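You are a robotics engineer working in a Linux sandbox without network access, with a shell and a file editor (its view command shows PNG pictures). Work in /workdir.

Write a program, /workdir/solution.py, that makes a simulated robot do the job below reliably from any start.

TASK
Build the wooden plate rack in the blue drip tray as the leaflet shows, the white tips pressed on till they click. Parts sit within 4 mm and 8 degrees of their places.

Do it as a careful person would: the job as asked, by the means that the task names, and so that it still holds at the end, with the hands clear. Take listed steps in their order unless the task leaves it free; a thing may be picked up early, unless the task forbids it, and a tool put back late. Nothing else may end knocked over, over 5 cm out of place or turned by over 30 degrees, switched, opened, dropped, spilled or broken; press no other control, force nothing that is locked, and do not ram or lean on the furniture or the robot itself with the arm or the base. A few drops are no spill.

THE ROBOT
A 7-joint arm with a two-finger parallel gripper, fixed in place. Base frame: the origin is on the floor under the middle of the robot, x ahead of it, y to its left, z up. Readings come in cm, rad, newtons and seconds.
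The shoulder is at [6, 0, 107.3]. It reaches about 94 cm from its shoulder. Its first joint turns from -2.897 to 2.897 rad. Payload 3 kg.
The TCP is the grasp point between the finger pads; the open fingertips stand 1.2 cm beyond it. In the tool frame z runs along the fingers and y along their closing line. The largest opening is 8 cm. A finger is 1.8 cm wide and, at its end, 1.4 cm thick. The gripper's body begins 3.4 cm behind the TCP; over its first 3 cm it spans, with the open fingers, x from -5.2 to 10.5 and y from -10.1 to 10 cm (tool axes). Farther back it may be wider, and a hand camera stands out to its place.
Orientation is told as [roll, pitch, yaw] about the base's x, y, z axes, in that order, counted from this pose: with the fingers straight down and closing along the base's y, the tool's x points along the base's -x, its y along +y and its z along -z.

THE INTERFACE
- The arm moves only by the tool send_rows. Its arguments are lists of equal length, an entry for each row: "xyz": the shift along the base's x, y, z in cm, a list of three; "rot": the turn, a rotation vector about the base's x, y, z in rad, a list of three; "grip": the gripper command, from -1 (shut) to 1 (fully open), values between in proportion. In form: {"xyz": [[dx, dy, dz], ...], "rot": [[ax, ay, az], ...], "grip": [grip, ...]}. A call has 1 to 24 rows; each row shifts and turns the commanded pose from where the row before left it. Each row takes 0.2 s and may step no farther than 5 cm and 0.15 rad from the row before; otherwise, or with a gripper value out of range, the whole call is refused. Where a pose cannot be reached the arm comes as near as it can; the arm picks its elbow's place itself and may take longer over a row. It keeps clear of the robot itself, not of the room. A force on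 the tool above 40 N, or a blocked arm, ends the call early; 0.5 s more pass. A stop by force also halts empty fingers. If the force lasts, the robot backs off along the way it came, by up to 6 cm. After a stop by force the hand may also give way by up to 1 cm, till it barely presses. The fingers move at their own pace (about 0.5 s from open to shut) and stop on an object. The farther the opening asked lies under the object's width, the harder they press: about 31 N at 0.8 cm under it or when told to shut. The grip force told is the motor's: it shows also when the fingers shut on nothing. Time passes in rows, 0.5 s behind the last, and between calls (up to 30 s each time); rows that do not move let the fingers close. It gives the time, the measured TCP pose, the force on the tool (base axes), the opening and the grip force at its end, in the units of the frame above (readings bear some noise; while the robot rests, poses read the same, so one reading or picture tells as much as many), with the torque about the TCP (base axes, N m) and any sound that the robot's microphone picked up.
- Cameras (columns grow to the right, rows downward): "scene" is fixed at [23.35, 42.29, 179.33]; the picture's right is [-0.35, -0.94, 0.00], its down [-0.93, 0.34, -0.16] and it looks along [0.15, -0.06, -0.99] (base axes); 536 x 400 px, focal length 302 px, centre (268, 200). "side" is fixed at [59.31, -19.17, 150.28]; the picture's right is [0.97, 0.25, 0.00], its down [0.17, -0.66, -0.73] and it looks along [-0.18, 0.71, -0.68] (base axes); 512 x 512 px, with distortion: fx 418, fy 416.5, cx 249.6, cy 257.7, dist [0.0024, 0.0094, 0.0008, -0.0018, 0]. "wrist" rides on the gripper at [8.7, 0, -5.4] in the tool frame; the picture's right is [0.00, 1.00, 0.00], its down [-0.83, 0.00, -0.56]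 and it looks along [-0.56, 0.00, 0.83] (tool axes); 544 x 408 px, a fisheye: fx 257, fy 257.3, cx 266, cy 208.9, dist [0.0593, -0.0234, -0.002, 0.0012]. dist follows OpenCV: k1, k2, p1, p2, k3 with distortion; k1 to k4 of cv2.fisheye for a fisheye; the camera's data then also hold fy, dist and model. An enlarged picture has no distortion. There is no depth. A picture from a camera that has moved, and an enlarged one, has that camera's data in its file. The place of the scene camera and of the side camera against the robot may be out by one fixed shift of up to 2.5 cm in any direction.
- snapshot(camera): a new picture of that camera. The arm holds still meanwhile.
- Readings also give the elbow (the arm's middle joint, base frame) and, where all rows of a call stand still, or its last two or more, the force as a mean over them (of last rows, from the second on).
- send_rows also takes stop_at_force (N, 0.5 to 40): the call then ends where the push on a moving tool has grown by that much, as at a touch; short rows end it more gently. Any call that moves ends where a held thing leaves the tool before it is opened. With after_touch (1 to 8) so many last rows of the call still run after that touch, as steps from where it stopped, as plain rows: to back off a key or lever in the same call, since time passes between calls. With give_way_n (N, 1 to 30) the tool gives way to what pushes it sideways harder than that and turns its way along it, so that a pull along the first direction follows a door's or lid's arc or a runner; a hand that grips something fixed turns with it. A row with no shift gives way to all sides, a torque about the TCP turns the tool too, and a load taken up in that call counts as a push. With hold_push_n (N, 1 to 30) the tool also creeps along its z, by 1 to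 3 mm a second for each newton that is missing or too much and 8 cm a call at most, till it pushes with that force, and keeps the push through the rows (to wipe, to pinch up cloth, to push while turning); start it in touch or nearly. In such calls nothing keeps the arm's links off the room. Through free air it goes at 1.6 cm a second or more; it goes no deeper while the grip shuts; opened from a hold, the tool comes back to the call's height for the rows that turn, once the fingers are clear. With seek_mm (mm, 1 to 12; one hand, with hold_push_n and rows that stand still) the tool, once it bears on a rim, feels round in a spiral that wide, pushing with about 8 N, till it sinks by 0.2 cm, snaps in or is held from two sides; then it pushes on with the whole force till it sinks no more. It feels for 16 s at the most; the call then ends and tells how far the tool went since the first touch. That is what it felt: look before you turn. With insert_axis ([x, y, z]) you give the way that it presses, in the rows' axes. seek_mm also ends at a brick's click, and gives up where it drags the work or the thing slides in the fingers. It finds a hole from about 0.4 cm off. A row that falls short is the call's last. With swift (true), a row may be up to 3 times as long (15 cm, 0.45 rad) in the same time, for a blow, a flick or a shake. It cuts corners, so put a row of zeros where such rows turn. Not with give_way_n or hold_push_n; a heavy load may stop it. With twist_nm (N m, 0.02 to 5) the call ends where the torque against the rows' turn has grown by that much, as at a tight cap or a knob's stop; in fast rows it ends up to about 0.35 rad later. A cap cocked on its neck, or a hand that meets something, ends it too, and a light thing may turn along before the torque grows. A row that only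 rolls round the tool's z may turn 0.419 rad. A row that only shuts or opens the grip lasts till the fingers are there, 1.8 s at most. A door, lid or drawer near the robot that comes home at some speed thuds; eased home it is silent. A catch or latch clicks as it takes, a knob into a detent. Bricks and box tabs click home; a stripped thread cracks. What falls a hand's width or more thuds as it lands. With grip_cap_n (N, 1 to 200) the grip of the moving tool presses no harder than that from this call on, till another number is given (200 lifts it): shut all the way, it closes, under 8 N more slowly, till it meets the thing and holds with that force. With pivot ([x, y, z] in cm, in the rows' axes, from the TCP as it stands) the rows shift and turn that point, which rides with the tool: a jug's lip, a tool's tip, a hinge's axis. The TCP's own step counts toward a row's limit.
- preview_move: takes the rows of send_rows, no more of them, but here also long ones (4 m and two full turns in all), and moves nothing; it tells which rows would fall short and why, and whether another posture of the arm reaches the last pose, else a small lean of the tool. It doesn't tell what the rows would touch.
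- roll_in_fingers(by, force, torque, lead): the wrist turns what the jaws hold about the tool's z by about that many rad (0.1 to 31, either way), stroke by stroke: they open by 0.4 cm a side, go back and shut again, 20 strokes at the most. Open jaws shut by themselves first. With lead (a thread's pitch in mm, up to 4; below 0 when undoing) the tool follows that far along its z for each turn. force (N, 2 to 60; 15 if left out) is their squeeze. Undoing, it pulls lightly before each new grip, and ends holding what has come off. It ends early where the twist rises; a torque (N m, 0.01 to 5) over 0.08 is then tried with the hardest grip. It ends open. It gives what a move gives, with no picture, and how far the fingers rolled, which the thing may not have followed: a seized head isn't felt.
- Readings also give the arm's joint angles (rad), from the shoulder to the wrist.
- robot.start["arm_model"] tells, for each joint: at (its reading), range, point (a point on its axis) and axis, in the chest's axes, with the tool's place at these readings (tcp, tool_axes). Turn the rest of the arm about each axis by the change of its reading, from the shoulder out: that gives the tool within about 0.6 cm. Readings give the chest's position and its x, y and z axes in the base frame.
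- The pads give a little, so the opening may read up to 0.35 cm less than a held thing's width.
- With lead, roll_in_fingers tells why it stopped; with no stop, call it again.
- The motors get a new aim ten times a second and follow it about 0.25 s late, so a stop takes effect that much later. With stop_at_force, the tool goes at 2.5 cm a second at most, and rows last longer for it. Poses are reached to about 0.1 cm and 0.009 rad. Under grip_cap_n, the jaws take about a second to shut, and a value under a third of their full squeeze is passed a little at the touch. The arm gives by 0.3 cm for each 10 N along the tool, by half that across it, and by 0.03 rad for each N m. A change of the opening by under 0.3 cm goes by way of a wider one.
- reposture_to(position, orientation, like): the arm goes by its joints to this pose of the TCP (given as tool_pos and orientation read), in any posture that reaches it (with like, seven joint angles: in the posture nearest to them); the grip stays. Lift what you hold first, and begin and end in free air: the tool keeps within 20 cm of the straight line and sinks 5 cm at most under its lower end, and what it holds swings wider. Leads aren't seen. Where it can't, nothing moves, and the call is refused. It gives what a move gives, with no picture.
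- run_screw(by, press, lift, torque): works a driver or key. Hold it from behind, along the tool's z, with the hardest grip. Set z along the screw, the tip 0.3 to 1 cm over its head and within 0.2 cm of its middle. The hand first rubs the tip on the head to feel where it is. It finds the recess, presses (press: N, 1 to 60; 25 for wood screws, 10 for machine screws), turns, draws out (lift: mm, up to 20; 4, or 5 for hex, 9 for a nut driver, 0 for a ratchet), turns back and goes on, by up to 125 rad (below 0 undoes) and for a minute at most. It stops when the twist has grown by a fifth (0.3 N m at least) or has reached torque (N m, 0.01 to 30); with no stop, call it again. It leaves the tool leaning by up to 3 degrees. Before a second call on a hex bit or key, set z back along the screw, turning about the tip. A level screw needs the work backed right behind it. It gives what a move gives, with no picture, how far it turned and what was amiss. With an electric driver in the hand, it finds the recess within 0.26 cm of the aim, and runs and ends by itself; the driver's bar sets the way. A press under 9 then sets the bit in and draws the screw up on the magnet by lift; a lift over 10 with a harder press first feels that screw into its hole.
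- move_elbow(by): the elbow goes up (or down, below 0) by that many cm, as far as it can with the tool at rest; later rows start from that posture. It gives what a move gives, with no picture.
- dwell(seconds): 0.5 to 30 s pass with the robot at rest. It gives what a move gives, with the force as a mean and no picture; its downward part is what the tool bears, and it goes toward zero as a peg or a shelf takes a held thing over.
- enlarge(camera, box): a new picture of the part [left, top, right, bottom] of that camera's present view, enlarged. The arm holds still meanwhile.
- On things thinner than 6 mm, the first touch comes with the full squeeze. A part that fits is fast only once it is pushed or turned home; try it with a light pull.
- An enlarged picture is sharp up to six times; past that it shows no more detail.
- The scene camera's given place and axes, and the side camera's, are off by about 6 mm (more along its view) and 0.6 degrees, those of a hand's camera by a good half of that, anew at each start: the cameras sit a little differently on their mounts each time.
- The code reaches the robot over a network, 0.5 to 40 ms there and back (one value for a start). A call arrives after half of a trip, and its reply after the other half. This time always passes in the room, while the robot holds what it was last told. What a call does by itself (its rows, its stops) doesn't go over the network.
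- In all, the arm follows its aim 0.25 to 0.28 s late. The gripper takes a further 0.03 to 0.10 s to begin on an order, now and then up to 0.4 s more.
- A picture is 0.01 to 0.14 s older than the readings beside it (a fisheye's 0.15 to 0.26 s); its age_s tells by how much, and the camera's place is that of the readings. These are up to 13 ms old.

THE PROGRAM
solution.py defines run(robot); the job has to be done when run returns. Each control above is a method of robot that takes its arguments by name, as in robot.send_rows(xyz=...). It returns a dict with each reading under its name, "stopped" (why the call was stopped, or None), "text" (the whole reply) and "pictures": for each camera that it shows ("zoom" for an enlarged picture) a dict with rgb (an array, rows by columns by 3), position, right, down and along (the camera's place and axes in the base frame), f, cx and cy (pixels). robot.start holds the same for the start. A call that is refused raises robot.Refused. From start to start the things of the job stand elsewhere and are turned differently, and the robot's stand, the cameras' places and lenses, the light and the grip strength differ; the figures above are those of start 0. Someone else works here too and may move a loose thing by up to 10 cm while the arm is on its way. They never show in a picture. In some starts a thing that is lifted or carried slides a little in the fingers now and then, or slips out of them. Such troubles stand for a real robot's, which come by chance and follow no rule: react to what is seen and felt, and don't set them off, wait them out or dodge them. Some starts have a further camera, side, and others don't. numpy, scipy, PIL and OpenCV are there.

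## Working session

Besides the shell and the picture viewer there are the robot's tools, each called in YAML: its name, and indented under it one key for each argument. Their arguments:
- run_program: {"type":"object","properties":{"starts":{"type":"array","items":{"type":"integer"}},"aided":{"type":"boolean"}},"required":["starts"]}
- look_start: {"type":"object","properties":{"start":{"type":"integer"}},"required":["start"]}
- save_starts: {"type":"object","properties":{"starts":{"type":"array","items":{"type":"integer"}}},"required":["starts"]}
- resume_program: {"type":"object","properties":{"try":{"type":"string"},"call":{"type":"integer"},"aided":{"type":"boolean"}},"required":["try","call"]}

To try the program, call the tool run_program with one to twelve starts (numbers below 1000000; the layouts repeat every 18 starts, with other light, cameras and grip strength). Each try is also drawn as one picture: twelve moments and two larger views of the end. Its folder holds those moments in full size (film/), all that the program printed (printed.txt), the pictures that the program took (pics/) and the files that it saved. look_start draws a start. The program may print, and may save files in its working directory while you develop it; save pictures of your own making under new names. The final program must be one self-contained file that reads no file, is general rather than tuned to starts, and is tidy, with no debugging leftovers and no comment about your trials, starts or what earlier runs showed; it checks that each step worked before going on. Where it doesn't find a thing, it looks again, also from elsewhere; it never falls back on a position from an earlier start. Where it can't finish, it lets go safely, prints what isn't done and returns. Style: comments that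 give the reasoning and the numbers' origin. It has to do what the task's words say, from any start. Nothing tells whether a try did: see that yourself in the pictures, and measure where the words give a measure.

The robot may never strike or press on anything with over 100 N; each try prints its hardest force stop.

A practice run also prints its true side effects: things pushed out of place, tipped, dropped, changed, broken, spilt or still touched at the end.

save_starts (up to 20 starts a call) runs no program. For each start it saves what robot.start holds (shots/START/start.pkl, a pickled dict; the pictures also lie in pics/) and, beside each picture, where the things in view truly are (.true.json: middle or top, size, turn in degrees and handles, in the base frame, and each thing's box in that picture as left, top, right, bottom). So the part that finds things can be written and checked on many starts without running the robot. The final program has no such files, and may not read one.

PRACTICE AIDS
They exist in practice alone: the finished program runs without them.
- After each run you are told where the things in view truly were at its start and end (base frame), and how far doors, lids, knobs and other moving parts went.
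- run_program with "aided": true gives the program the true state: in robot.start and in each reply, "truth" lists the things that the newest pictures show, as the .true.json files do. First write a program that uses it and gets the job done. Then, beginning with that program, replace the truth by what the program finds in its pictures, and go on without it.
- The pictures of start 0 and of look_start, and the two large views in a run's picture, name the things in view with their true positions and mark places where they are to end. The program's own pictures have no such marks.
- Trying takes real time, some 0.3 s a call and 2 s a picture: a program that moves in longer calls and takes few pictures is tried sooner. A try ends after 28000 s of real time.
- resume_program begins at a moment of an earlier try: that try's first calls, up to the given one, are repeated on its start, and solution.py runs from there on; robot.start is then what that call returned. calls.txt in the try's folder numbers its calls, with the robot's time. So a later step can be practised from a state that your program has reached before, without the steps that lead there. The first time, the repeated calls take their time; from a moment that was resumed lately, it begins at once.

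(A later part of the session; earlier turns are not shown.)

run_program:
  starts: [108,109,110,111,112,113,114,115,116,117,118,119]

```text
start 108: the program ran to its end; ended at 916 s after 495 calls; force stops 0; side effects: none; picture: runs/026_start108/film.png
truly, at the start (base frame, cm): blue drip tray middle [51.6, 58.1, 74.8], turned -45.0 degrees; rack foot middle [28.5, 62.3, 76.0], turned -52.0 degrees; rack rail middle [40.3, 42.9, 75.0], turned -45.0 degrees; pale dowel middle [11.4, 67.1, 78.8], turned -61.0 degrees; pale dowel middle [13.9, 62.7, 78.8], turned -61.0 degrees; pale dowel middle [15.8, 69.5, 78.8], turned -61.0 degrees; pale dowel middle [18.2, 65.1, 78.8], turned -61.0 degrees; pale dowel middle [20.2, 71.9, 78.8], turned -61.0 degrees; dark peg middle [22.6, 67.6, 80.5], turned -61.0 degrees; rack foot middle [66.6, 45.9, 76.0], turned -38.0 degrees; rack rail middle [41.0, 48.5, 75.0], turned -43.0 degrees; pale dowel middle [61.8, 24.2, 78.8], turned -14.0 degrees; pale dowel middle [66.6, 23.0, 78.8], turned -14.0 degrees; pale dowel middle [63.0, 29.0, 78.8], turned -14.0 degrees; pale dowel middle [67.8, 27.9, 78.8], turned -14.0 degrees; pale dowel middle [64.2, 33.9, 78.8], turned -14.0 degrees
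truly, at the end (base frame, cm): blue drip tray middle [49.8, 56.3, 74.8], turned -45.0 degrees; rack foot middle [58.6, 47.5, 76.4], turned -45.0 degrees; rack rail middle [55.0, 61.5, 77.8], turned 135.0 degrees; pale dowel middle [43.6, 62.9, 81.3], turned -45.0 degrees; pale dowel middle [51.8, 64.7, 81.3], turned -75.0 degrees; pale dowel middle [50.0, 56.5, 81.3], turned -105.0 degrees; pale dowel middle [46.9, 59.7, 81.3], turned -180.0 degrees; pale dowel middle [48.5, 67.8, 81.3], turned -89.0 degrees; dark peg middle [36.2, 60.5, 80.8], turned -75.0 degrees; rack foot middle [40.8, 65.1, 76.4], turned -45.0 degrees; rack rail middle [50.0, 56.6, 77.8], turned -45.0 degrees; pale dowel middle [58.2, 58.4, 81.3], turned 45.0 degrees; pale dowel middle [61.3, 55.2, 81.3], turned -14.0 degrees; pale dowel middle [56.4, 50.2, 81.3], turned 0.0 degrees; pale dowel middle [53.2, 53.4, 81.3], turned 135.0 degrees; pale dowel middle [55.0, 61.5, 81.3], turned -74.0 degrees
missing []
done 19 real 1739 cpu 135

start 109: the program ran to its end; ended at 1680 s after 697 calls; force stops 0; side effects: none; picture: runs/026_start109/film.png
truly, at the start (base frame, cm): blue drip tray middle [46.1, 55.4, 74.8], turned -49.0 degrees; rack foot middle [32.5, 71.9, 76.0], turned 134.0 degrees; rack rail middle [19.8, 49.7, 75.0], turned 136.0 degrees; pale dowel middle [10.8, 75.0, 78.8], turned -58.0 degrees; pale dowel middle [13.5, 70.8, 78.8], turned -58.0 degrees; pale dowel middle [15.1, 77.7, 78.8], turned -58.0 degrees; pale dowel middle [17.7, 73.5, 78.8], turned -58.0 degrees; pale dowel middle [19.3, 80.4, 78.8], turned -58.0 degrees; dark peg middle [22.0, 76.2, 80.5], turned -58.0 degrees; rack foot middle [68.5, 40.3, 76.0], turned -38.0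 degrees; rack rail middle [29.3, 48.6, 75.0], turned -41.0 degrees; pale dowel middle [47.7, 27.8, 78.8], turned -46.0 degrees; pale dowel middle [51.2, 24.2, 78.8], turned -46.0 degrees; pale dowel middle [51.3, 31.3, 78.8], turned -46.0 degrees; pale dowel middle [54.8, 27.7, 78.8], turned -46.0 degrees; pale dowel middle [54.9, 34.8, 78.8], turned -46.0 degrees
truly, at the end (base frame, cm): blue drip tray middle [46.1, 55.4, 74.8], turned -49.0 degrees; rack foot middle [38.0, 65.0, 76.4], turned -49.0 degrees; rack rail middle [51.8, 60.6, 77.8], turned 131.0 degrees; pale dowel middle [46.6, 56.0, 81.3], turned -49.0 degrees; pale dowel middle [48.9, 64.0, 81.3], turned -64.0 degrees; pale dowel middle [43.6, 59.4, 81.3], turned -108.0 degrees; pale dowel middle [46.0, 67.4, 81.3], turned 176.0 degrees; pale dowel middle [40.7, 62.7, 81.3], turned -64.0 degrees; dark peg middle [33.1, 60.8, 80.8], turned -64.0 degrees; rack foot middle [54.4, 46.1, 76.4], turned -49.0 degrees; rack rail middle [46.6, 56.0, 77.8], turned -49.0 degrees; pale dowel middle [54.8, 57.2, 81.3], turned 11.0 degrees; pale dowel middle [52.5, 49.1, 81.3], turned -34.0 degrees; pale dowel middle [51.8, 60.6, 81.3], turned -109.0 degrees; pale dowel middle [49.5, 52.6, 81.3], turned 176.0 degrees; pale dowel middle [57.8, 53.8, 81.3], turned -109.0 degrees
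Trouble: the foot has slipped out of the fingers.
Trouble: the foot has slipped out of the fingers.
Trouble: the rail has slipped out of the fingers.
Trouble: the rail has slipped out of the fingers.
Trouble: the dowel has slipped out of the fingers.
Trouble: the peg has slipped out of the fingers.
missing []
done 19 real 2644 cpu 525

start 110: the program ran to its end; ended at 848 s after 456 calls; force stops 0; side effects: none; picture: runs/026_start110/film.png
truly, at the start (base frame, cm): blue drip tray middle [51.6, 52.5, 74.8], turned -41.0 degrees; rack foot middle [29.8, 60.9, 76.0], turned -47.0 degrees; rack rail middle [32.4, 39.6, 75.0], turned 134.0 degrees; pale dowel middle [22.7, 70.6, 78.8], turned -33.0 degrees; pale dowel middle [26.9, 67.9, 78.8], turned -33.0 degrees; pale dowel middle [25.4, 74.8, 78.8], turned -33.0 degrees; pale dowel middle [29.6, 72.1, 78.8], turned -33.0 degrees; pale dowel middle [28.1, 79.0, 78.8], turned -33.0 degrees; dark peg middle [32.3, 76.3, 80.5], turned -33.0 degrees; rack foot middle [63.1, 36.9, 76.0], turned -44.0 degrees; rack rail middle [44.1, 36.5, 75.0], turned -45.0 degrees; pale dowel middle [61.7, 26.6, 78.8], turned -81.0 degrees; pale dowel middle [62.5, 21.7, 78.8], turned -81.0 degrees; pale dowel middle [66.7, 27.4, 78.8], turned -81.0 degrees; pale dowel middle [67.4, 22.5, 78.8], turned -81.0 degrees; pale dowel middle [71.6, 28.2, 78.8], turned -81.0 degrees
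truly, at the end (base frame, cm): blue drip tray middle [51.6, 52.5, 74.8], turned -41.0 degrees; rack foot middle [42.3, 60.8, 76.4], turned -41.0 degrees; rack rail middle [56.7, 58.2, 77.8], turned -41.0 degrees; pale dowel middle [53.3, 61.1, 81.3], turned -87.0 degrees; pale dowel middle [49.9, 64.1, 81.3], turned -72.0 degrees; pale dowel middle [48.6, 55.9, 81.3], turned -101.0 degrees; pale dowel middle [52.0, 52.9, 81.3], turned -162.0 degrees; pale dowel middle [45.2, 58.9, 81.3], turned -101.0 degrees; dark peg middle [56.7, 39.4, 80.8], turned -71.0 degrees; rack foot middle [61.1, 44.3, 76.4], turned -42.0 degrees; rack rail middle [52.0, 52.9, 77.8], turned 138.0 degrees; pale dowel middle [56.7, 58.2, 81.3], turned -41.0 degrees; pale dowel middle [60.0, 55.2, 81.3], turned -86.0 degrees; pale dowel middle [58.7, 47.0, 81.3], turned -132.0 degrees; pale dowel middle [55.3, 49.9, 81.3], turned -176.0 degrees; pale dowel middle [63.4, 52.3, 81.3], turned -71.0 degrees
missing []
done 19 real 1549 cpu 122

start 111: the program ran to its end; ended at 843 s after 448 calls; force stops 0; side effects: none; picture: runs/026_start111/film.png
truly, at the start (base frame, cm): blue drip tray middle [53.4, 47.0, 74.8], turned -44.0 degrees; rack foot middle [38.6, 71.5, 76.0], turned -165.0 degrees; rack rail middle [35.8, 33.7, 75.0], turned -39.0 degrees; pale dowel middle [23.7, 57.4, 78.8], turned -29.0 degrees; pale dowel middle [28.1, 55.0, 78.8], turned -29.0 degrees; pale dowel middle [26.1, 61.7, 78.8], turned -29.0 degrees; pale dowel middle [30.5, 59.3, 78.8], turned -29.0 degrees; pale dowel middle [28.6, 66.1, 78.8], turned -29.0 degrees; dark peg middle [32.9, 63.7, 80.5], turned -29.0 degrees; rack foot middle [58.0, 24.6, 76.0], turned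 -52.0 degrees; rack rail middle [43.0, 36.8, 75.0], turned -44.0 degrees; pale dowel middle [59.9, 12.8, 78.8], turned -42.0 degrees; pale dowel middle [63.6, 9.4, 78.8], turned -42.0 degrees; pale dowel middle [63.2, 16.5, 78.8], turned -42.0 degrees; pale dowel middle [66.9, 13.1, 78.8], turned -42.0 degrees; pale dowel middle [66.5, 20.2, 78.8], turned -42.0 degrees
truly, at the end (base frame, cm): blue drip tray middle [53.4, 47.0, 74.8], turned -44.0 degrees; rack foot middle [44.4, 55.6, 76.4], turned -44.0 degrees; rack rail middle [58.7, 52.3, 77.8], turned -44.0 degrees; pale dowel middle [55.5, 55.5, 81.3], turned -89.0 degrees; pale dowel middle [52.2, 58.6, 81.3], turned -74.0 degrees; pale dowel middle [47.3, 53.6, 81.3], turned -134.0 degrees; pale dowel middle [50.6, 50.5, 81.3], turned -179.0 degrees; pale dowel middle [58.7, 52.3, 81.3], turned -134.0 degrees; dark peg middle [39.9, 51.0, 80.8], turned -29.0 degrees; rack foot middle [62.4, 38.4, 76.4], turned -45.0 degrees; rack rail middle [53.8, 47.4, 77.8], turned 136.0 degrees; pale dowel middle [65.2, 46.1, 81.3], turned -44.0 degrees; pale dowel middle [57.0, 44.2, 81.3], turned -29.0 degrees; pale dowel middle [53.8, 47.4, 81.3], turned -164.0 degrees; pale dowel middle [60.3, 41.1, 81.3], turned 136.0 degrees; pale dowel middle [62.0, 49.2, 81.3], turned -134.0 degrees
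Trouble: the rail is no longer where it was.
missing []
done 19 real 1578 cpu 124

start 112: the program ran to its end; ended at 918 s after 494 calls; force stops 0; side effects: none; picture: runs/026_start112/film.png
truly, at the start (base frame, cm): blue drip tray middle [62.8, 52.0, 74.8], turned -48.0 degrees; rack foot middle [48.8, 68.5, 76.0], turned -55.0 degrees; rack rail middle [45.0, 39.7, 75.0], turned -39.0 degrees; pale dowel middle [27.6, 63.7, 78.8], turned -42.0 degrees; pale dowel middle [31.3, 60.3, 78.8], turned -42.0 degrees; pale dowel middle [31.0, 67.4, 78.8], turned -42.0 degrees; pale dowel middle [34.7, 64.0, 78.8], turned -42.0 degrees; pale dowel middle [34.4, 71.1, 78.8], turned -42.0 degrees; dark peg middle [38.1, 67.7, 80.5], turned -42.0 degrees; rack foot middle [78.6, 36.0, 76.0], turned -46.0 degrees; rack rail middle [53.4, 39.3, 75.0], turned -47.0 degrees; pale dowel middle [72.4, 20.9, 78.8], turned -39.0 degrees; pale dowel middle [76.3, 17.7, 78.8], turned -39.0 degrees; pale dowel middle [75.5, 24.8, 78.8], turned -39.0 degrees; pale dowel middle [79.4, 21.6, 78.8], turned -39.0 degrees; pale dowel middle [78.7, 28.7, 78.8], turned -39.0 degrees
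truly, at the end (base frame, cm): blue drip tray middle [59.7, 49.2, 74.8], turned -48.0 degrees; rack foot middle [51.4, 58.6, 76.4], turned -49.0 degrees; rack rail middle [65.3, 54.3, 77.8], turned 132.0 degrees; pale dowel middle [62.3, 57.6, 81.3], turned -48.0 degrees; pale dowel middle [65.3, 54.3, 81.3], turned -48.0 degrees; pale dowel middle [54.1, 56.3, 81.3], turned -123.0 degrees; pale dowel middle [57.2, 52.9, 81.3], turned 177.0 degrees; pale dowel middle [59.3, 60.9, 81.3], turned -78.0 degrees; dark peg middle [46.5, 54.3, 80.8], turned -48.0 degrees; rack foot middle [68.1, 40.0, 76.4], turned -49.0 degrees; rack rail middle [60.2, 49.6, 77.8], turned -48.0 degrees; pale dowel middle [71.3, 47.5, 81.3], turned -18.0 degrees; pale dowel middle [68.3, 50.9, 81.3], turned -47.0 degrees; pale dowel middle [60.1, 49.6, 81.3], turned 27.0 degrees; pale dowel middle [63.2, 46.2, 81.3], turned 132.0 degrees; pale dowel middle [66.2, 42.9, 81.3], turned -153.0 degrees
Trouble: the tray did not slide all the way.
missing []
done 19 real 1721 cpu 144

start 113: the program ran to its end; ended at 819 s after 449 calls; force stops 0; side effects: none; picture: runs/026_start113/film.png
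truly, at the start (base frame, cm): blue drip tray middle [49.1, 51.3, 74.8], turned -45.0 degrees; rack foot middle [29.1, 62.8, 76.0], turned -48.0 degrees; rack rail middle [32.3, 40.0, 75.0], turned -50.0 degrees; pale dowel middle [15.6, 64.3, 78.8], turned -46.0 degrees; pale dowel middle [19.0, 60.7, 78.8], turned -46.0 degrees; pale dowel middle [19.2, 67.8, 78.8], turned -46.0 degrees; pale dowel middle [22.7, 64.2, 78.8], turned -46.0 degrees; pale dowel middle [22.8, 71.3, 78.8], turned -46.0 degrees; dark peg middle [26.3, 67.6, 80.5], turned -46.0 degrees; rack foot middle [64.3, 31.7, 76.0], turned -45.0 degrees; rack rail middle [37.1, 42.8, 75.0], turned -43.0 degrees; pale dowel middle [62.0, 17.9, 78.8], turned -35.0 degrees; pale dowel middle [66.1, 15.1, 78.8], turned -35.0 degrees; pale dowel middle [64.9, 22.0, 78.8], turned -35.0 degrees; pale dowel middle [69.0, 19.1, 78.8], turned -35.0 degrees; pale dowel middle [67.7, 26.1, 78.8], turned -35.0 degrees
truly, at the end (base frame, cm): blue drip tray middle [49.2, 51.3, 74.8], turned -45.0 degrees; rack foot middle [58.1, 42.5, 76.4], turned -45.0 degrees; rack rail middle [54.5, 56.6, 77.8], turned -45.0 degrees; pale dowel middle [48.1, 63.0, 81.3], turned -45.0 degrees; pale dowel middle [54.5, 56.6, 81.3], turned -45.0 degrees; pale dowel middle [49.5, 51.7, 81.3], turned -105.0 degrees; pale dowel middle [46.4, 54.8, 81.3], turned -180.0 degrees; pale dowel middle [51.3, 59.8, 81.3], turned -75.0 degrees; dark peg middle [35.8, 55.6, 80.8], turned -60.0 degrees; rack foot middle [40.4, 60.2, 76.4], turned -45.0 degrees; rack rail middle [49.6, 51.7, 77.8], turned -45.0 degrees; pale dowel middle [57.7, 53.4, 81.3], turned 14.0 degrees; pale dowel middle [52.8, 48.5, 81.3], turned 30.0 degrees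; pale dowel middle [55.9, 45.3, 81.3], turned -136.0 degrees; pale dowel middle [43.2, 58.1, 81.3], turned -165.0 degrees; pale dowel middle [60.8, 50.2, 81.3], turned -106.0 degrees
missing []
done 19 real 1522 cpu 121

start 114: the program ran to its end; ended at 1088 s after 589 calls; force stops 0; side effects: none; picture: runs/026_start114/film.png
truly, at the start (base frame, cm): blue drip tray middle [55.2, 64.3, 74.8], turned -47.0 degrees; rack foot middle [37.9, 83.2, 76.0], turned -179.0 degrees; rack rail middle [40.0, 47.5, 75.0], turned -47.0 degrees; pale dowel middle [20.9, 66.5, 78.8], turned -37.0 degrees; pale dowel middle [24.9, 63.5, 78.8], turned -37.0 degrees; pale dowel middle [23.9, 70.5, 78.8], turned -37.0 degrees; pale dowel middle [27.9, 67.5, 78.8], turned -37.0 degrees; pale dowel middle [26.9, 74.5, 78.8], turned -37.0 degrees; dark peg middle [30.9, 71.4, 80.5], turned -37.0 degrees; rack foot middle [66.8, 47.7, 76.0], turned -45.0 degrees; rack rail middle [47.9, 47.1, 75.0], turned -41.0 degrees; pale dowel middle [58.1, 30.2, 78.8], turned -63.0 degrees; pale dowel middle [60.4, 25.7, 78.8], turned -63.0 degrees; pale dowel middle [62.5, 32.4, 78.8], turned -63.0 degrees; pale dowel middle [64.8, 28.0, 78.8], turned -63.0 degrees; pale dowel middle [67.0, 34.7, 78.8], turned -63.0 degrees
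truly, at the end (base frame, cm): blue drip tray middle [53.5, 62.8, 74.8], turned -45.0 degrees; rack foot middle [62.4, 54.0, 76.4], turned -45.0 degrees; rack rail middle [58.7, 68.1, 77.8], turned -45.0 degrees; pale dowel middle [58.7, 68.1, 81.3], turned -45.0 degrees; pale dowel middle [61.9, 65.0, 81.3], turned -44.0 degrees; pale dowel middle [52.3, 74.5, 81.3], turned -104.0 degrees; pale dowel middle [55.5, 71.3, 81.3], turned -165.0 degrees; pale dowel middle [50.6, 66.3, 81.3], turned -30.0 degrees; dark peg middle [40.1, 66.9, 80.8], turned -44.0 degrees; rack foot middle [44.6, 71.6, 76.4], turned -44.0 degrees; rack rail middle [53.8, 63.2, 77.8], turned 135.0 degrees; pale dowel middle [65.1, 61.8, 81.3], turned -75.0 degrees; pale dowel middle [53.8, 63.2, 81.3], turned -74.0 degrees; pale dowel middle [60.2, 56.8, 81.3], turned -15.0 degrees; pale dowel middle [47.4, 69.5, 81.3], turned -74.0 degrees; pale dowel middle [57.0, 59.9, 81.3], turned -149.0 degrees
Trouble: the tray did not slide all the way.
missing []
done 19 real 1881 cpu 185

start 115: the program ran to its end; ended at 907 s after 501 calls; force stops 0; side effects: none; picture: runs/026_start115/film.png
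truly, at the start (base frame, cm): blue drip tray middle [70.8, 10.8, 74.8], turned -95.0 degrees; rack foot middle [73.1, 31.3, 76.0], turned -90.0 degrees; rack rail middle [50.2, 15.9, 75.0], turned -92.0 degrees; pale dowel middle [58.2, 45.3, 78.8], turned -110.0 degrees; pale dowel middle [56.5, 40.6, 78.8], turned -110.0 degrees; pale dowel middle [62.9, 43.6, 78.8], turned -110.0 degrees; pale dowel middle [61.2, 38.9, 78.8], turned -110.0 degrees; pale dowel middle [67.6, 41.9, 78.8], turned -110.0 degrees; dark peg middle [65.9, 37.2, 80.5], turned -110.0 degrees; rack foot middle [57.1, -26.1, 76.0], turned -93.0 degrees; rack rail middle [55.4, 13.8, 75.0], turned -93.0 degrees; pale dowel middle [50.1, -14.8, 78.8], turned -96.0 degrees; pale dowel middle [49.5, -19.7, 78.8], turned -96.0 degrees; pale dowel middle [55.0, -15.3, 78.8], turned -96.0 degrees; pale dowel middle [54.5, -20.3, 78.8], turned -96.0 degrees; pale dowel middle [60.0, -15.8, 78.8], turned -96.0 degrees
truly, at the end (base frame, cm): blue drip tray middle [70.9, 10.8, 74.8], turned -95.0 degrees; rack foot middle [71.7, 23.3, 76.4], turned -95.0 degrees; rack rail middle [78.3, 10.3, 77.8], turned -94.0 degrees; pale dowel middle [71.6, 15.3, 81.3], turned -154.0 degrees; pale dowel middle [78.6, 14.8, 81.3], turned -125.0 degrees; pale dowel middle [78.9, 19.3, 81.3], turned -154.0 degrees; pale dowel middle [71.3, 10.8, 81.3], turned 131.0 degrees; pale dowel middle [78.2, 10.3, 81.3], turned -124.0 degrees; dark peg middle [65.3, 23.9, 80.8], turned -110.0 degrees; rack foot middle [69.8, -1.6, 76.4], turned -95.0 degrees; rack rail middle [71.3, 10.8, 77.8], turned -94.0 degrees; pale dowel middle [77.9, 5.8, 81.3], turned -34.0 degrees; pale dowel middle [71.0, 6.3, 81.3],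 turned -49.0 degrees; pale dowel middle [70.7, 1.8, 81.3], turned 176.0 degrees; pale dowel middle [72.0, 19.7, 81.3], turned 131.0 degrees; pale dowel middle [77.6, 1.3, 81.3], turned -154.0 degrees
missing []
done 19 real 1620 cpu 117

start 116: the program ran to its end; ended at 1049 s after 542 calls; force stops 0; side effects: none; picture: runs/026_start116/film.png
truly, at the start (base frame, cm): blue drip tray middle [52.3, 62.1, 74.8], turned -45.0 degrees; rack foot middle [39.3, 75.9, 76.0], turned -42.0 degrees; rack rail middle [34.2, 51.6, 75.0], turned -47.0 degrees; pale dowel middle [20.2, 77.3, 78.8], turned -69.0 degrees; pale dowel middle [22.0, 72.6, 78.8], turned -69.0 degrees; pale dowel middle [24.8, 79.1, 78.8], turned -69.0 degrees; pale dowel middle [26.6, 74.4, 78.8], turned -69.0 degrees; pale dowel middle [29.5, 80.9, 78.8], turned -69.0 degrees; dark peg middle [31.3, 76.2, 80.5], turned -69.0 degrees; rack foot middle [61.1, 44.0, 76.0], turned -49.0 degrees; rack rail middle [42.3, 50.4, 75.0], turned -46.0 degrees; pale dowel middle [56.0, 27.8, 78.8], turned -43.0 degrees; pale dowel middle [59.7, 24.5, 78.8], turned -43.0 degrees; pale dowel middle [59.4, 31.5, 78.8], turned -43.0 degrees; pale dowel middle [63.1, 28.1, 78.8], turned -43.0 degrees; pale dowel middle [62.8, 35.2, 78.8], turned -43.0 degrees
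truly, at the end (base frame, cm): blue drip tray middle [50.1, 59.9, 74.8], turned -45.0 degrees; rack foot middle [59.0, 51.1, 76.4], turned -45.0 degrees; rack rail middle [55.4, 65.2, 77.8], turned -45.0 degrees; pale dowel middle [52.2, 68.4, 81.3], turned -30.0 degrees; pale dowel middle [55.3, 65.2, 81.3], turned -75.0 degrees; pale dowel middle [47.3, 63.4, 81.3], turned -90.0 degrees; pale dowel middle [48.9, 71.6, 81.3], turned -90.0 degrees; pale dowel middle [44.1, 66.5, 81.3], turned -119.0 degrees; dark peg middle [36.8, 64.0, 80.8], turned -74.0 degrees; rack foot middle [41.3, 68.7, 76.4], turned -45.0 degrees; rack rail middle [50.5, 60.2, 77.8], turned -45.0 degrees; pale dowel middle [58.5, 62.0, 81.3], turned -45.0 degrees; pale dowel middle [53.7, 57.0, 81.3], turned 15.0 degrees; pale dowel middle [56.9, 53.8, 81.3], turned -135.0 degrees; pale dowel middle [50.5, 60.1, 81.3], turned -180.0 degrees; pale dowel middle [61.7, 58.9, 81.3], turned -105.0 degrees
Trouble: the foot has slipped out of the fingers.
Trouble: the cup has slipped out of the fingers.
Trouble: the hand touched something on its way to the tip.
Trouble: the hand touched something on its way to the tip.
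Trouble: the hand touched something on its way to the tip.
Trouble: the hand touched something on its way to the tip.
Trouble: the hand touched something on its way to the tip.
missing ['right tip', 'cup']
done 17 real 1828 cpu 195

start 117: the program ran to its end; ended at 823 s after 445 calls; force stops 0; side effects: none; picture: runs/026_start117/film.png
truly, at the start (base frame, cm): blue drip tray middle [53.2, 47.9, 74.8], turned -48.0 degrees; rack foot middle [42.2, 68.2, 76.0], turned -47.0 degrees; rack rail middle [23.7, 48.0, 75.0], turned -42.0 degrees; pale dowel middle [19.1, 59.9, 78.8], turned -41.0 degrees; pale dowel middle [22.9, 56.6, 78.8], turned -41.0 degrees; pale dowel middle [22.4, 63.7, 78.8], turned -41.0 degrees; pale dowel middle [26.2, 60.4, 78.8], turned -41.0 degrees; pale dowel middle [25.7, 67.4, 78.8], turned -41.0 degrees; dark peg middle [29.4, 64.1, 80.5], turned -41.0 degrees; rack foot middle [65.3, 31.8, 76.0], turned -45.0 degrees; rack rail middle [43.8, 35.9, 75.0], turned -41.0 degrees; pale dowel middle [61.1, 20.4, 78.8], turned -41.0 degrees; pale dowel middle [64.9, 17.1, 78.8], turned -41.0 degrees; pale dowel middle [64.4, 24.2, 78.8], turned -41.0 degrees; pale dowel middle [68.2, 20.8, 78.8], turned -41.0 degrees; pale dowel middle [67.7, 27.9, 78.8], turned -41.0 degrees
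truly, at the end (base frame, cm): blue drip tray middle [53.2, 47.9, 74.8], turned -48.0 degrees; rack foot middle [44.9, 57.2, 76.4], turned -48.0 degrees; rack rail middle [58.9, 53.1, 77.8], turned -48.0 degrees; pale dowel middle [53.6, 48.4, 81.3], turned -48.0 degrees; pale dowel middle [55.8, 56.4, 81.3], turned -48.0 degrees; pale dowel middle [50.6, 51.8, 81.3], turned -107.0 degrees; pale dowel middle [47.6, 55.1, 81.3], turned 178.0 degrees; pale dowel middle [52.8, 59.7, 81.3], turned -78.0 degrees; dark peg middle [40.1, 52.9, 80.8], turned -48.0 degrees; rack foot middle [61.7, 38.8, 76.4], turned -48.0 degrees; rack rail middle [53.7, 48.4, 77.8], turned 132.0 degrees; pale dowel middle [61.9, 49.7, 81.3], turned -47.0 degrees; pale dowel middle [59.7, 41.8, 81.3], turned -18.0 degrees; pale dowel middle [58.9, 53.1, 81.3], turned -107.0 degrees; pale dowel middle [56.7, 45.1, 81.3], turned 117.0 degrees; pale dowel middle [64.9, 46.4, 81.3], turned -107.0 degrees
missing []
done 19 real 1529 cpu 117

start 118: the program ran to its end; ended at 886 s after 465 calls; force stops 0; side effects: none; picture: runs/026_start118/film.png
truly, at the start (base frame, cm): blue drip tray middle [54.2, 56.4, 74.8], turned -51.0 degrees; rack foot middle [41.2, 73.2, 76.0], turned 146.0 degrees; rack rail middle [38.0, 38.8, 75.0], turned -42.0 degrees; pale dowel middle [21.8, 70.0, 78.8], turned -45.0 degrees; pale dowel middle [25.3, 66.4, 78.8], turned -45.0 degrees; pale dowel middle [25.4, 73.5, 78.8], turned -45.0 degrees; pale dowel middle [28.9, 69.9, 78.8], turned -45.0 degrees; pale dowel middle [28.9, 77.0, 78.8], turned -45.0 degrees; dark peg middle [32.4, 73.4, 80.5], turned -45.0 degrees; rack foot middle [83.9, 41.7, 76.0], turned 37.0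 degrees; rack rail middle [40.7, 45.1, 75.0], turned -48.0 degrees; pale dowel middle [57.2, 20.9, 78.8], turned -50.0 degrees; pale dowel middle [60.4, 17.1, 78.8], turned -50.0 degrees; pale dowel middle [61.1, 24.1, 78.8], turned -50.0 degrees; pale dowel middle [64.3, 20.3, 78.8], turned -50.0 degrees; pale dowel middle [64.9, 27.3, 78.8], turned -50.0 degrees
truly, at the end (base frame, cm): blue drip tray middle [57.1, 49.5, 74.8], turned -51.0 degrees; rack foot middle [49.3, 59.3, 76.4], turned -51.0 degrees; rack rail middle [63.0, 54.3, 77.8], turned 129.0 degrees; pale dowel middle [60.4, 46.4, 81.3], turned -51.0 degrees; pale dowel middle [57.3, 61.3, 81.3], turned -66.0 degrees; pale dowel middle [54.7, 53.4, 81.3], turned -111.0 degrees; pale dowel middle [57.6, 49.9, 81.3], turned -171.0 degrees; pale dowel middle [51.9, 56.9, 81.3], turned -66.0 degrees; dark peg middle [44.3, 55.3, 80.8], turned -66.0 degrees; rack foot middle [65.0, 39.8, 76.4], turned -51.0 degrees; rack rail middle [57.6, 49.9, 77.8], turned -51.0 degrees; pale dowel middle [65.8, 50.8, 81.3], turned -51.0 degrees; pale dowel middle [68.7, 47.4, 81.3], turned -51.0 degrees; pale dowel middle [60.2, 57.8, 81.3], turned 9.0 degrees; pale dowel middle [63.2, 42.9, 81.3], turned 144.0 degrees; pale dowel middle [63.0, 54.3, 81.3], turned -156.0 degrees
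missing []
done 19 real 1625 cpu 135

start 119: the program ran to its end; ended at 925 s after 500 calls; force stops 0; side effects: none; picture: runs/026_start119/film.png
truly, at the start (base frame, cm): blue drip tray middle [54.9, 55.6, 74.8], turned -48.0 degrees; rack foot middle [39.9, 68.0, 76.0], turned -45.0 degrees; rack rail middle [34.0, 44.8, 75.0], turned -47.0 degrees; pale dowel middle [25.0, 69.5, 78.8], turned -22.0 degrees; pale dowel middle [29.6, 67.6, 78.8], turned -22.0 degrees; pale dowel middle [26.8, 74.1, 78.8], turned -22.0 degrees; pale dowel middle [31.5, 72.3, 78.8], turned -22.0 degrees; pale dowel middle [28.7, 78.7, 78.8], turned -22.0 degrees; dark peg middle [33.3, 76.9, 80.5], turned -22.0 degrees; rack foot middle [69.6, 41.4, 76.0], turned -43.0 degrees; rack rail middle [44.3, 44.7, 75.0], turned -40.0 degrees; pale dowel middle [60.6, 21.6, 78.8], turned -36.0 degrees; pale dowel middle [64.6, 18.7, 78.8], turned -36.0 degrees; pale dowel middle [63.5, 25.6, 78.8], turned -36.0 degrees; pale dowel middle [67.5, 22.7, 78.8], turned -36.0 degrees; pale dowel middle [66.4, 29.7, 78.8], turned -36.0 degrees
truly, at the end (base frame, cm): blue drip tray middle [52.3, 53.3, 74.8], turned -49.0 degrees; rack foot middle [44.2, 62.8, 76.4], turned -49.0 degrees; rack rail middle [58.0, 58.3, 77.8], turned -49.0 degrees; pale dowel middle [55.1, 61.7, 81.3], turned -20.0 degrees; pale dowel middle [58.0, 58.3, 81.3], turned -49.0 degrees; pale dowel middle [52.8, 53.7, 81.3], turned -109.0 degrees; pale dowel middle [52.1, 65.0, 81.3], turned -169.0 degrees; pale dowel middle [46.9, 60.6, 81.3], turned -94.0 degrees; dark peg middle [55.7, 39.7, 80.8], turned -49.0 degrees; rack foot middle [60.6, 44.0, 76.4], turned -49.0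 degrees; rack rail middle [52.8, 53.8, 77.8], turned 131.0 degrees; pale dowel middle [61.0, 54.9, 81.3], turned 11.0 degrees; pale dowel middle [55.8, 50.4, 81.3], turned 11.0 degrees; pale dowel middle [58.7, 47.0, 81.3], turned -139.0 degrees; pale dowel middle [49.9, 57.2, 81.3], turned -169.0 degrees; pale dowel middle [63.9, 51.5, 81.3], turned -109.0 degrees
missing []
done 19 real 1721 cpu 151
```

```bash
cd /workdir; tail -2 mc2.txt; grep -c ok mc2.txt; grep -E "FAIL|HIT" mc2.txt | head; for s in 112 114 118 108 119; do echo == $s; grep -E "slide|slid|shift|tray after|followed|TROUBLE|stopped" runs/026_start$s/notes.txt | cut -c1-170; done
```

```text
  File "<string>", line 448, in send
AttributeError: 'Rb' object has no attribute 'send_rows'
43
== 112
 88 shift (9.75 [-5.99 -5.31 0.000])
121   slide [-0.59 -0.59 0.096] (4.30 4.90 -0.60)
122   slide [-1.50 -1.39 0.19] (6.10 4.60 0.70)
123   slide [-2.31 -2.08 0.20] (7.30 5.10 5.50)
124   slide [-3.11 -2.78 0.15] (8.00 7.60 8.00)
125   slide [-3.93 -3.50 0.096] (8.20 8.00 9.60)
126   slide [-4.92 -4.29 -0.014] (7.80 7.00 8.80)
127   slide [-5.64 -4.95 -0.094] (8.30 7.20 7.50)
128   slide [-6.56 -5.85 -0.084] (7.30 6.20 7.10)
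128 slid [-6.56 -5.85 -0.084] [-5.99 -5.31 0.000] (7.30 6.20 7.10)
131 tray after [0.021 -0.30 0.000] -0.00
265   slide [0.60 0.52 -0.044] (-5.20 -5.20 1.90)
266   slide [1.45 1.27 -0.034] (-3.60 -3.40 -3.00)
267   slide [2.15 1.95 0.016] (-3.70 -4.20 -1.90)
268   slide [2.88 2.56 0.026] (-4.90 -4.20 -1.00)
269   slide [3.65 3.13 0.056] (-5.70 -6.20 1.30)
270   slide [4.23 3.80 0.016] (1.20 0.20 -1.20)
270 slid [4.23 3.80 0.016] [4.58 4.07 0.000] (1.20 0.20 -1.20)
273 tray after [0.023 -0.15 0.000] 0.00
273 TROUBLE the tray did not slide all the way
== 114
 97 shift (8.45 [-1.46 -1.37 0.000])
107   slide [-0.47 -0.55 0.079] (2.10 2.20 -0.20)
108   slide [-1.05 -1.02 0.12] (6.00 4.00 0.20)
109   slide [-2.01 -1.76 0.13] (5.80 3.20 1.50)
109 slid [-2.01 -1.76 0.13] [-1.46 -1.37 0.000] (5.80 3.20 1.50)
112 tray after [-0.028 0.31 0.000] 0.01
134 shift (11.00 [-7.92 -7.64 0.000])
168   slide [-0.65 -0.62 0.16] (3.80 4.00 -1.30)
169   slide [-1.50 -1.41 0.22] (6.00 5.10 1.70)
170   slide [-2.17 -2.13 0.22] (7.00 7.50 5.50)
171   slide [-2.98 -2.91 0.14] (7.10 7.80 9.00)
172   slide [-3.75 -3.58 0.059] (7.90 7.60 9.60)
173   slide [-4.60 -4.39 0.049] (8.20 7.60 7.80)
174   slide [-5.43 -5.22 -0.011] (8.70 7.90 8.20)
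175   slide [-6.02 -5.83 -0.031] (7.90 8.50 9.60)
176   slide [-6.85 -6.54 -0.041] (8.20 7.10 7.40)
177   slide [-7.67 -7.37 -0.091] (6.20 6.50 7.10)
178   slide [-8.35 -8.06 -0.091] (4.30 4.40 6.40)
178 slid [-8.35 -8.06 -0.091] [-7.92 -7.64 0.000] (4.30 4.40 6.40)
181 tray after [-0.088 -0.20 0.000] 0.00
325   slide [0.55 0.62 -0.041] (-5.10 -3.90 2.40)
326   slide [1.61 1.42 -0.091] (-4.00 -2.90 0.20)
327   slide [2.41 2.21 -0.041] (-3.70 -2.90 -1.90)
328   slide [3.12 2.92 -0.031] (-2.80 -3.20 -2.00)
329   slide [4.03 3.71 0.009] (-4.80 -3.80 -0.80)
330   slide [4.67 4.37 0.029] (-4.80 -3.20 -1.60)
331   slide [5.54 5.36 0.039] (-5.10 -5.90 -0.50)
332   slide [6.23 5.88 0.089] (-6.60 -5.20 1.00)
333   slide [7.14 6.63 0.11] (-3.80 -2.40 -1.00)
334   slide [7.32 6.85 -0.011] (0.00 0.10 0.30)
334 slid [7.32 6.85 -0.011] [8.21 7.68 0.000] (0.00 0.10 0.30)
337 tray after [0.041 0.16 0.000] 0.02
337 TROUBLE the tray did not slide all the way
347   slide [0.32 0.45 -0.081] (-5.30 -4.50 -1.50)
348   slide [1.29 1.22 -0.031] (-6.90 -4.90 1.20)
349   slide [1.87 1.79 -0.011] (-4.60 -4.60 1.00)
349 slid [1.87 1.79 -0.011] [1.40 1.33 0.000] (-4.60 -4.60 1.00)
352 tray after [0.17 -0.29 0.000] 0.01
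== 118
 38 followed tray [57.07 49.40 74.06]
105 shift (3.57 [0.000 0.000 0.000])
== 108
 87 shift (5.64 [-2.83 -2.82 0.000])
 97   slide [-0.47 -0.41 0.13] (4.30 6.20 0.00)
 98   slide [-1.23 -1.27 0.14] (4.40 4.80 2.00)
 99   slide [-1.95 -1.94 0.13] (5.60 4.90 3.40)
100   slide [-2.58 -2.54 0.084] (7.40 6.70 4.60)
101   slide [-3.25 -3.22 0.094] (6.10 5.80 5.50)
101 slid [-3.25 -3.22 0.094] [-2.83 -2.82 0.000] (6.10 5.80 5.50)
104 tray after [0.014 0.38 0.000] 0.00
246   slide [0.38 0.36 -0.006] (-6.20 -6.30 2.90)
247   slide [1.34 1.28 -0.036] (-1.80 -2.20 -1.00)
248   slide [1.41 1.39 -0.046] (-0.70 0.10 1.00)
248 slid [1.41 1.39 -0.046] [1.34 1.35 0.000] (-0.70 0.10 1.00)
251 tray after [0.039 0.082 0.000] -0.00
== 119
 93 shift (5.12 [-4.47 -4.00 0.000])
102   slide [-0.55 -0.60 0.071] (4.30 2.80 1.00)
103   slide [-1.21 -1.21 0.10] (6.50 5.20 0.50)
104   slide [-2.09 -1.86 0.13] (6.60 6.00 1.60)
105   slide [-2.88 -2.39 0.091] (5.90 3.10 6.50)
106   slide [-3.44 -3.08 0.10] (6.20 9.30 6.90)
107   slide [-4.03 -3.73 0.061] (8.50 7.20 8.10)
108   slide [-4.88 -4.46 0.011] (7.70 7.80 8.60)
108 slid [-4.88 -4.46 0.011] [-4.47 -4.00 0.000] (7.70 7.80 8.60)
111 tray after [-0.13 -0.60 0.000] 0.00
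253   slide [0.36 0.43 -0.049] (-6.00 -5.20 2.80)
254   slide [1.62 1.39 -0.089] (-0.10 -1.60 -1.60)
255   slide [2.01 1.85 -0.009] (-2.70 -4.70 -3.30)
256   slide [2.62 2.44 0.011] (-6.40 -5.00 2.00)
257   slide [3.16 2.91 0.081] (0.10 0.40 0.60)
257 slid [3.16 2.91 0.081] [2.95 2.72 0.000] (0.10 0.40 0.60)
260 tray after [0.12 0.070 0.000] -0.02
```

```bash
cd /workdir && awk '/===== left tip/{f=1} f' runs/026_start116/notes.txt | cut -c1-200 | head -90
```

```text
449 ===== left tip 894.20
451 sight tip 0.53 68.00
451 pick tip [0.000 0.000 1.40] [1.30 0.000 0.000] 3.40 20.71 0.04
455 sight tip 0.65 65.00
455 near [0.011 -0.037 0.000] -0.00
459 grip 1.53 24.60 (0.10 -0.40 0.30) [0.027 -0.009 0.026]
461 host ((peg (0.61 137.00) [0.20 -0.074 0.000] [-0.000 0.000 -0.000]))
464 seat tip ((0.53 [-0.029 -0.041 0.004] -0.00) (0.53 [-0.029 -0.041 0.004] -0.00)) 45.00
464 host ((peg (0.85 95.00) [0.012 -0.030 -0.000] [0.000 0.000 0.000]))
467 mouth [0.003 0.034 0.024] [0.001 -0.001 0.000] (-0.90 0.10 -0.10)
468    extra {'heard': 'snap'}
468 down 10 [0.059 0.094 -0.13] (0.00 0.00 1.50) [0.001 -0.001 0.000]
471 after tip 0.57 68.00 [-0.12 -0.059 -0.000] -0.00
471 ===== right tip 926.30
471 spot cup (2.00 2.50 2.97 3.47)
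473 sight cup 0.36 218.00
473 pick cup [0.000 0.000 7.90] [0.52 -0.25 -0.000] 7.40 2.61 -0.05
476 sight cup 0.33 208.00
476 near [0.017 0.15 0.000] -0.00
481 grip 5.49 24.90 (0.90 -0.90 -0.40) [-0.054 -0.034 0.081]
482    stopped: stopped in row 8: the held thing left the tool; the commanded pose is now the measured one 0.00 (75.72 44.53 97.82)
482 TROUBLE the cup has slipped out of the fingers
486 sight tip 0.41 68.00
486 pick tip [0.000 0.000 1.68] [-2.62 0.50 0.000] 3.40 1.42 3.23
490 sight tip 0.61 67.00
490 near [-0.009 0.22 0.000] -0.00
492 touch [0.83 0.047 -1.43] (0.00 -0.40 1.80)
493 touch [0.79 0.014 -1.43] (0.20 0.60 1.10)
493 TROUBLE the hand touched something on its way to the tip
496 sight tip 0.50 68.00
496 pick tip [0.000 0.000 1.68] [-2.62 0.50 0.000] 3.40 1.44 3.23
500 sight tip 0.58 67.00
500 near [0.006 0.21 0.000] -0.00
503 touch [0.79 0.013 -1.38] (-0.50 0.20 1.40)
504 touch [0.76 0.031 -1.35] (-0.20 0.20 0.80)
504 TROUBLE the hand touched something on its way to the tip
507 sight tip 0.46 67.00
507 pick tip [0.000 0.000 1.68] [-2.62 0.50 0.000] 3.40 1.42 3.23
511 sight tip 0.60 67.00
511 near [0.027 0.21 0.000] -0.00
513 touch [0.80 0.011 -1.34] (0.90 0.10 -0.10)
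514 touch [0.75 0.005 -1.32] (-0.40 -0.10 1.20)
514 TROUBLE the hand touched something on its way to the tip
517 sight tip 0.49 68.00
517 pick tip [0.000 0.000 1.68] [-2.62 0.50 0.000] 3.40 1.45 3.23
521 sight tip 0.61 67.00
521 near [-0.026 0.18 0.000] -0.00
523 touch [0.84 0.033 -1.30] (-0.70 -0.60 0.70)
524 touch [0.80 0.027 -1.30] (-0.10 -1.60 2.30)
524 TROUBLE the hand touched something on its way to the tip
527 sight tip 0.48 67.00
527 pick tip [0.000 0.000 1.68] [-2.62 0.50 0.000] 3.40 1.44 3.23
531 sight tip 0.68 67.00
531 near [0.045 0.20 0.000] -0.00
533 touch [0.74 0.063 -1.27] (0.00 0.50 1.00)
534 touch [0.70 -0.007 -1.28] (0.40 -0.30 1.20)
534 TROUBLE the hand touched something on its way to the tip
542 after foot 0.52 235.00 [-0.078 0.076 0.000] 0.01
542 after foot 0.44 252.00 [-0.061 0.53 0.000] 0.01
542 after rail 0.58 589.00 [-0.17 0.28 0.000] -0.01
542 after rail 0.71 487.00 [-0.18 0.15 -0.000] -0.01
542 after dowel 0.47 93.00 [0.11 0.006 -0.000] 0.00
542 after dowel 0.48 111.00 [0.061 0.033 0.000] -0.00
542 after dowel 0.51 261.00 [0.028 -0.025 0.000] -0.00
542 after dowel 0.52 261.00 [0.013 -0.074 -0.000] 0.00
542 after dowel 0.57 87.00 [0.004 -0.055 0.000] -0.00
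542 after dowel 0.49 261.00 [-0.013 0.016 -0.000] -0.00
542 after dowel 0.44 223.00 [0.013 0.024 -0.000] 0.00
542 after dowel 0.42 261.00 [-0.025 -0.026 0.000] -0.00
542 after dowel 0.35 214.00 [0.022 -0.003 -0.000] 0.00
542 after dowel 0.45 213.00 [0.043 0.012 0.000] 0.00
542 after peg 0.68 139.00 [-0.13 0.053 -0.000] 0.00
542 after peg 0.52 276.00 [0.022 -0.006 0.000] -0.00
542 after tip 0.49 162.00 [-0.14 -0.009 -0.000] -0.00
```

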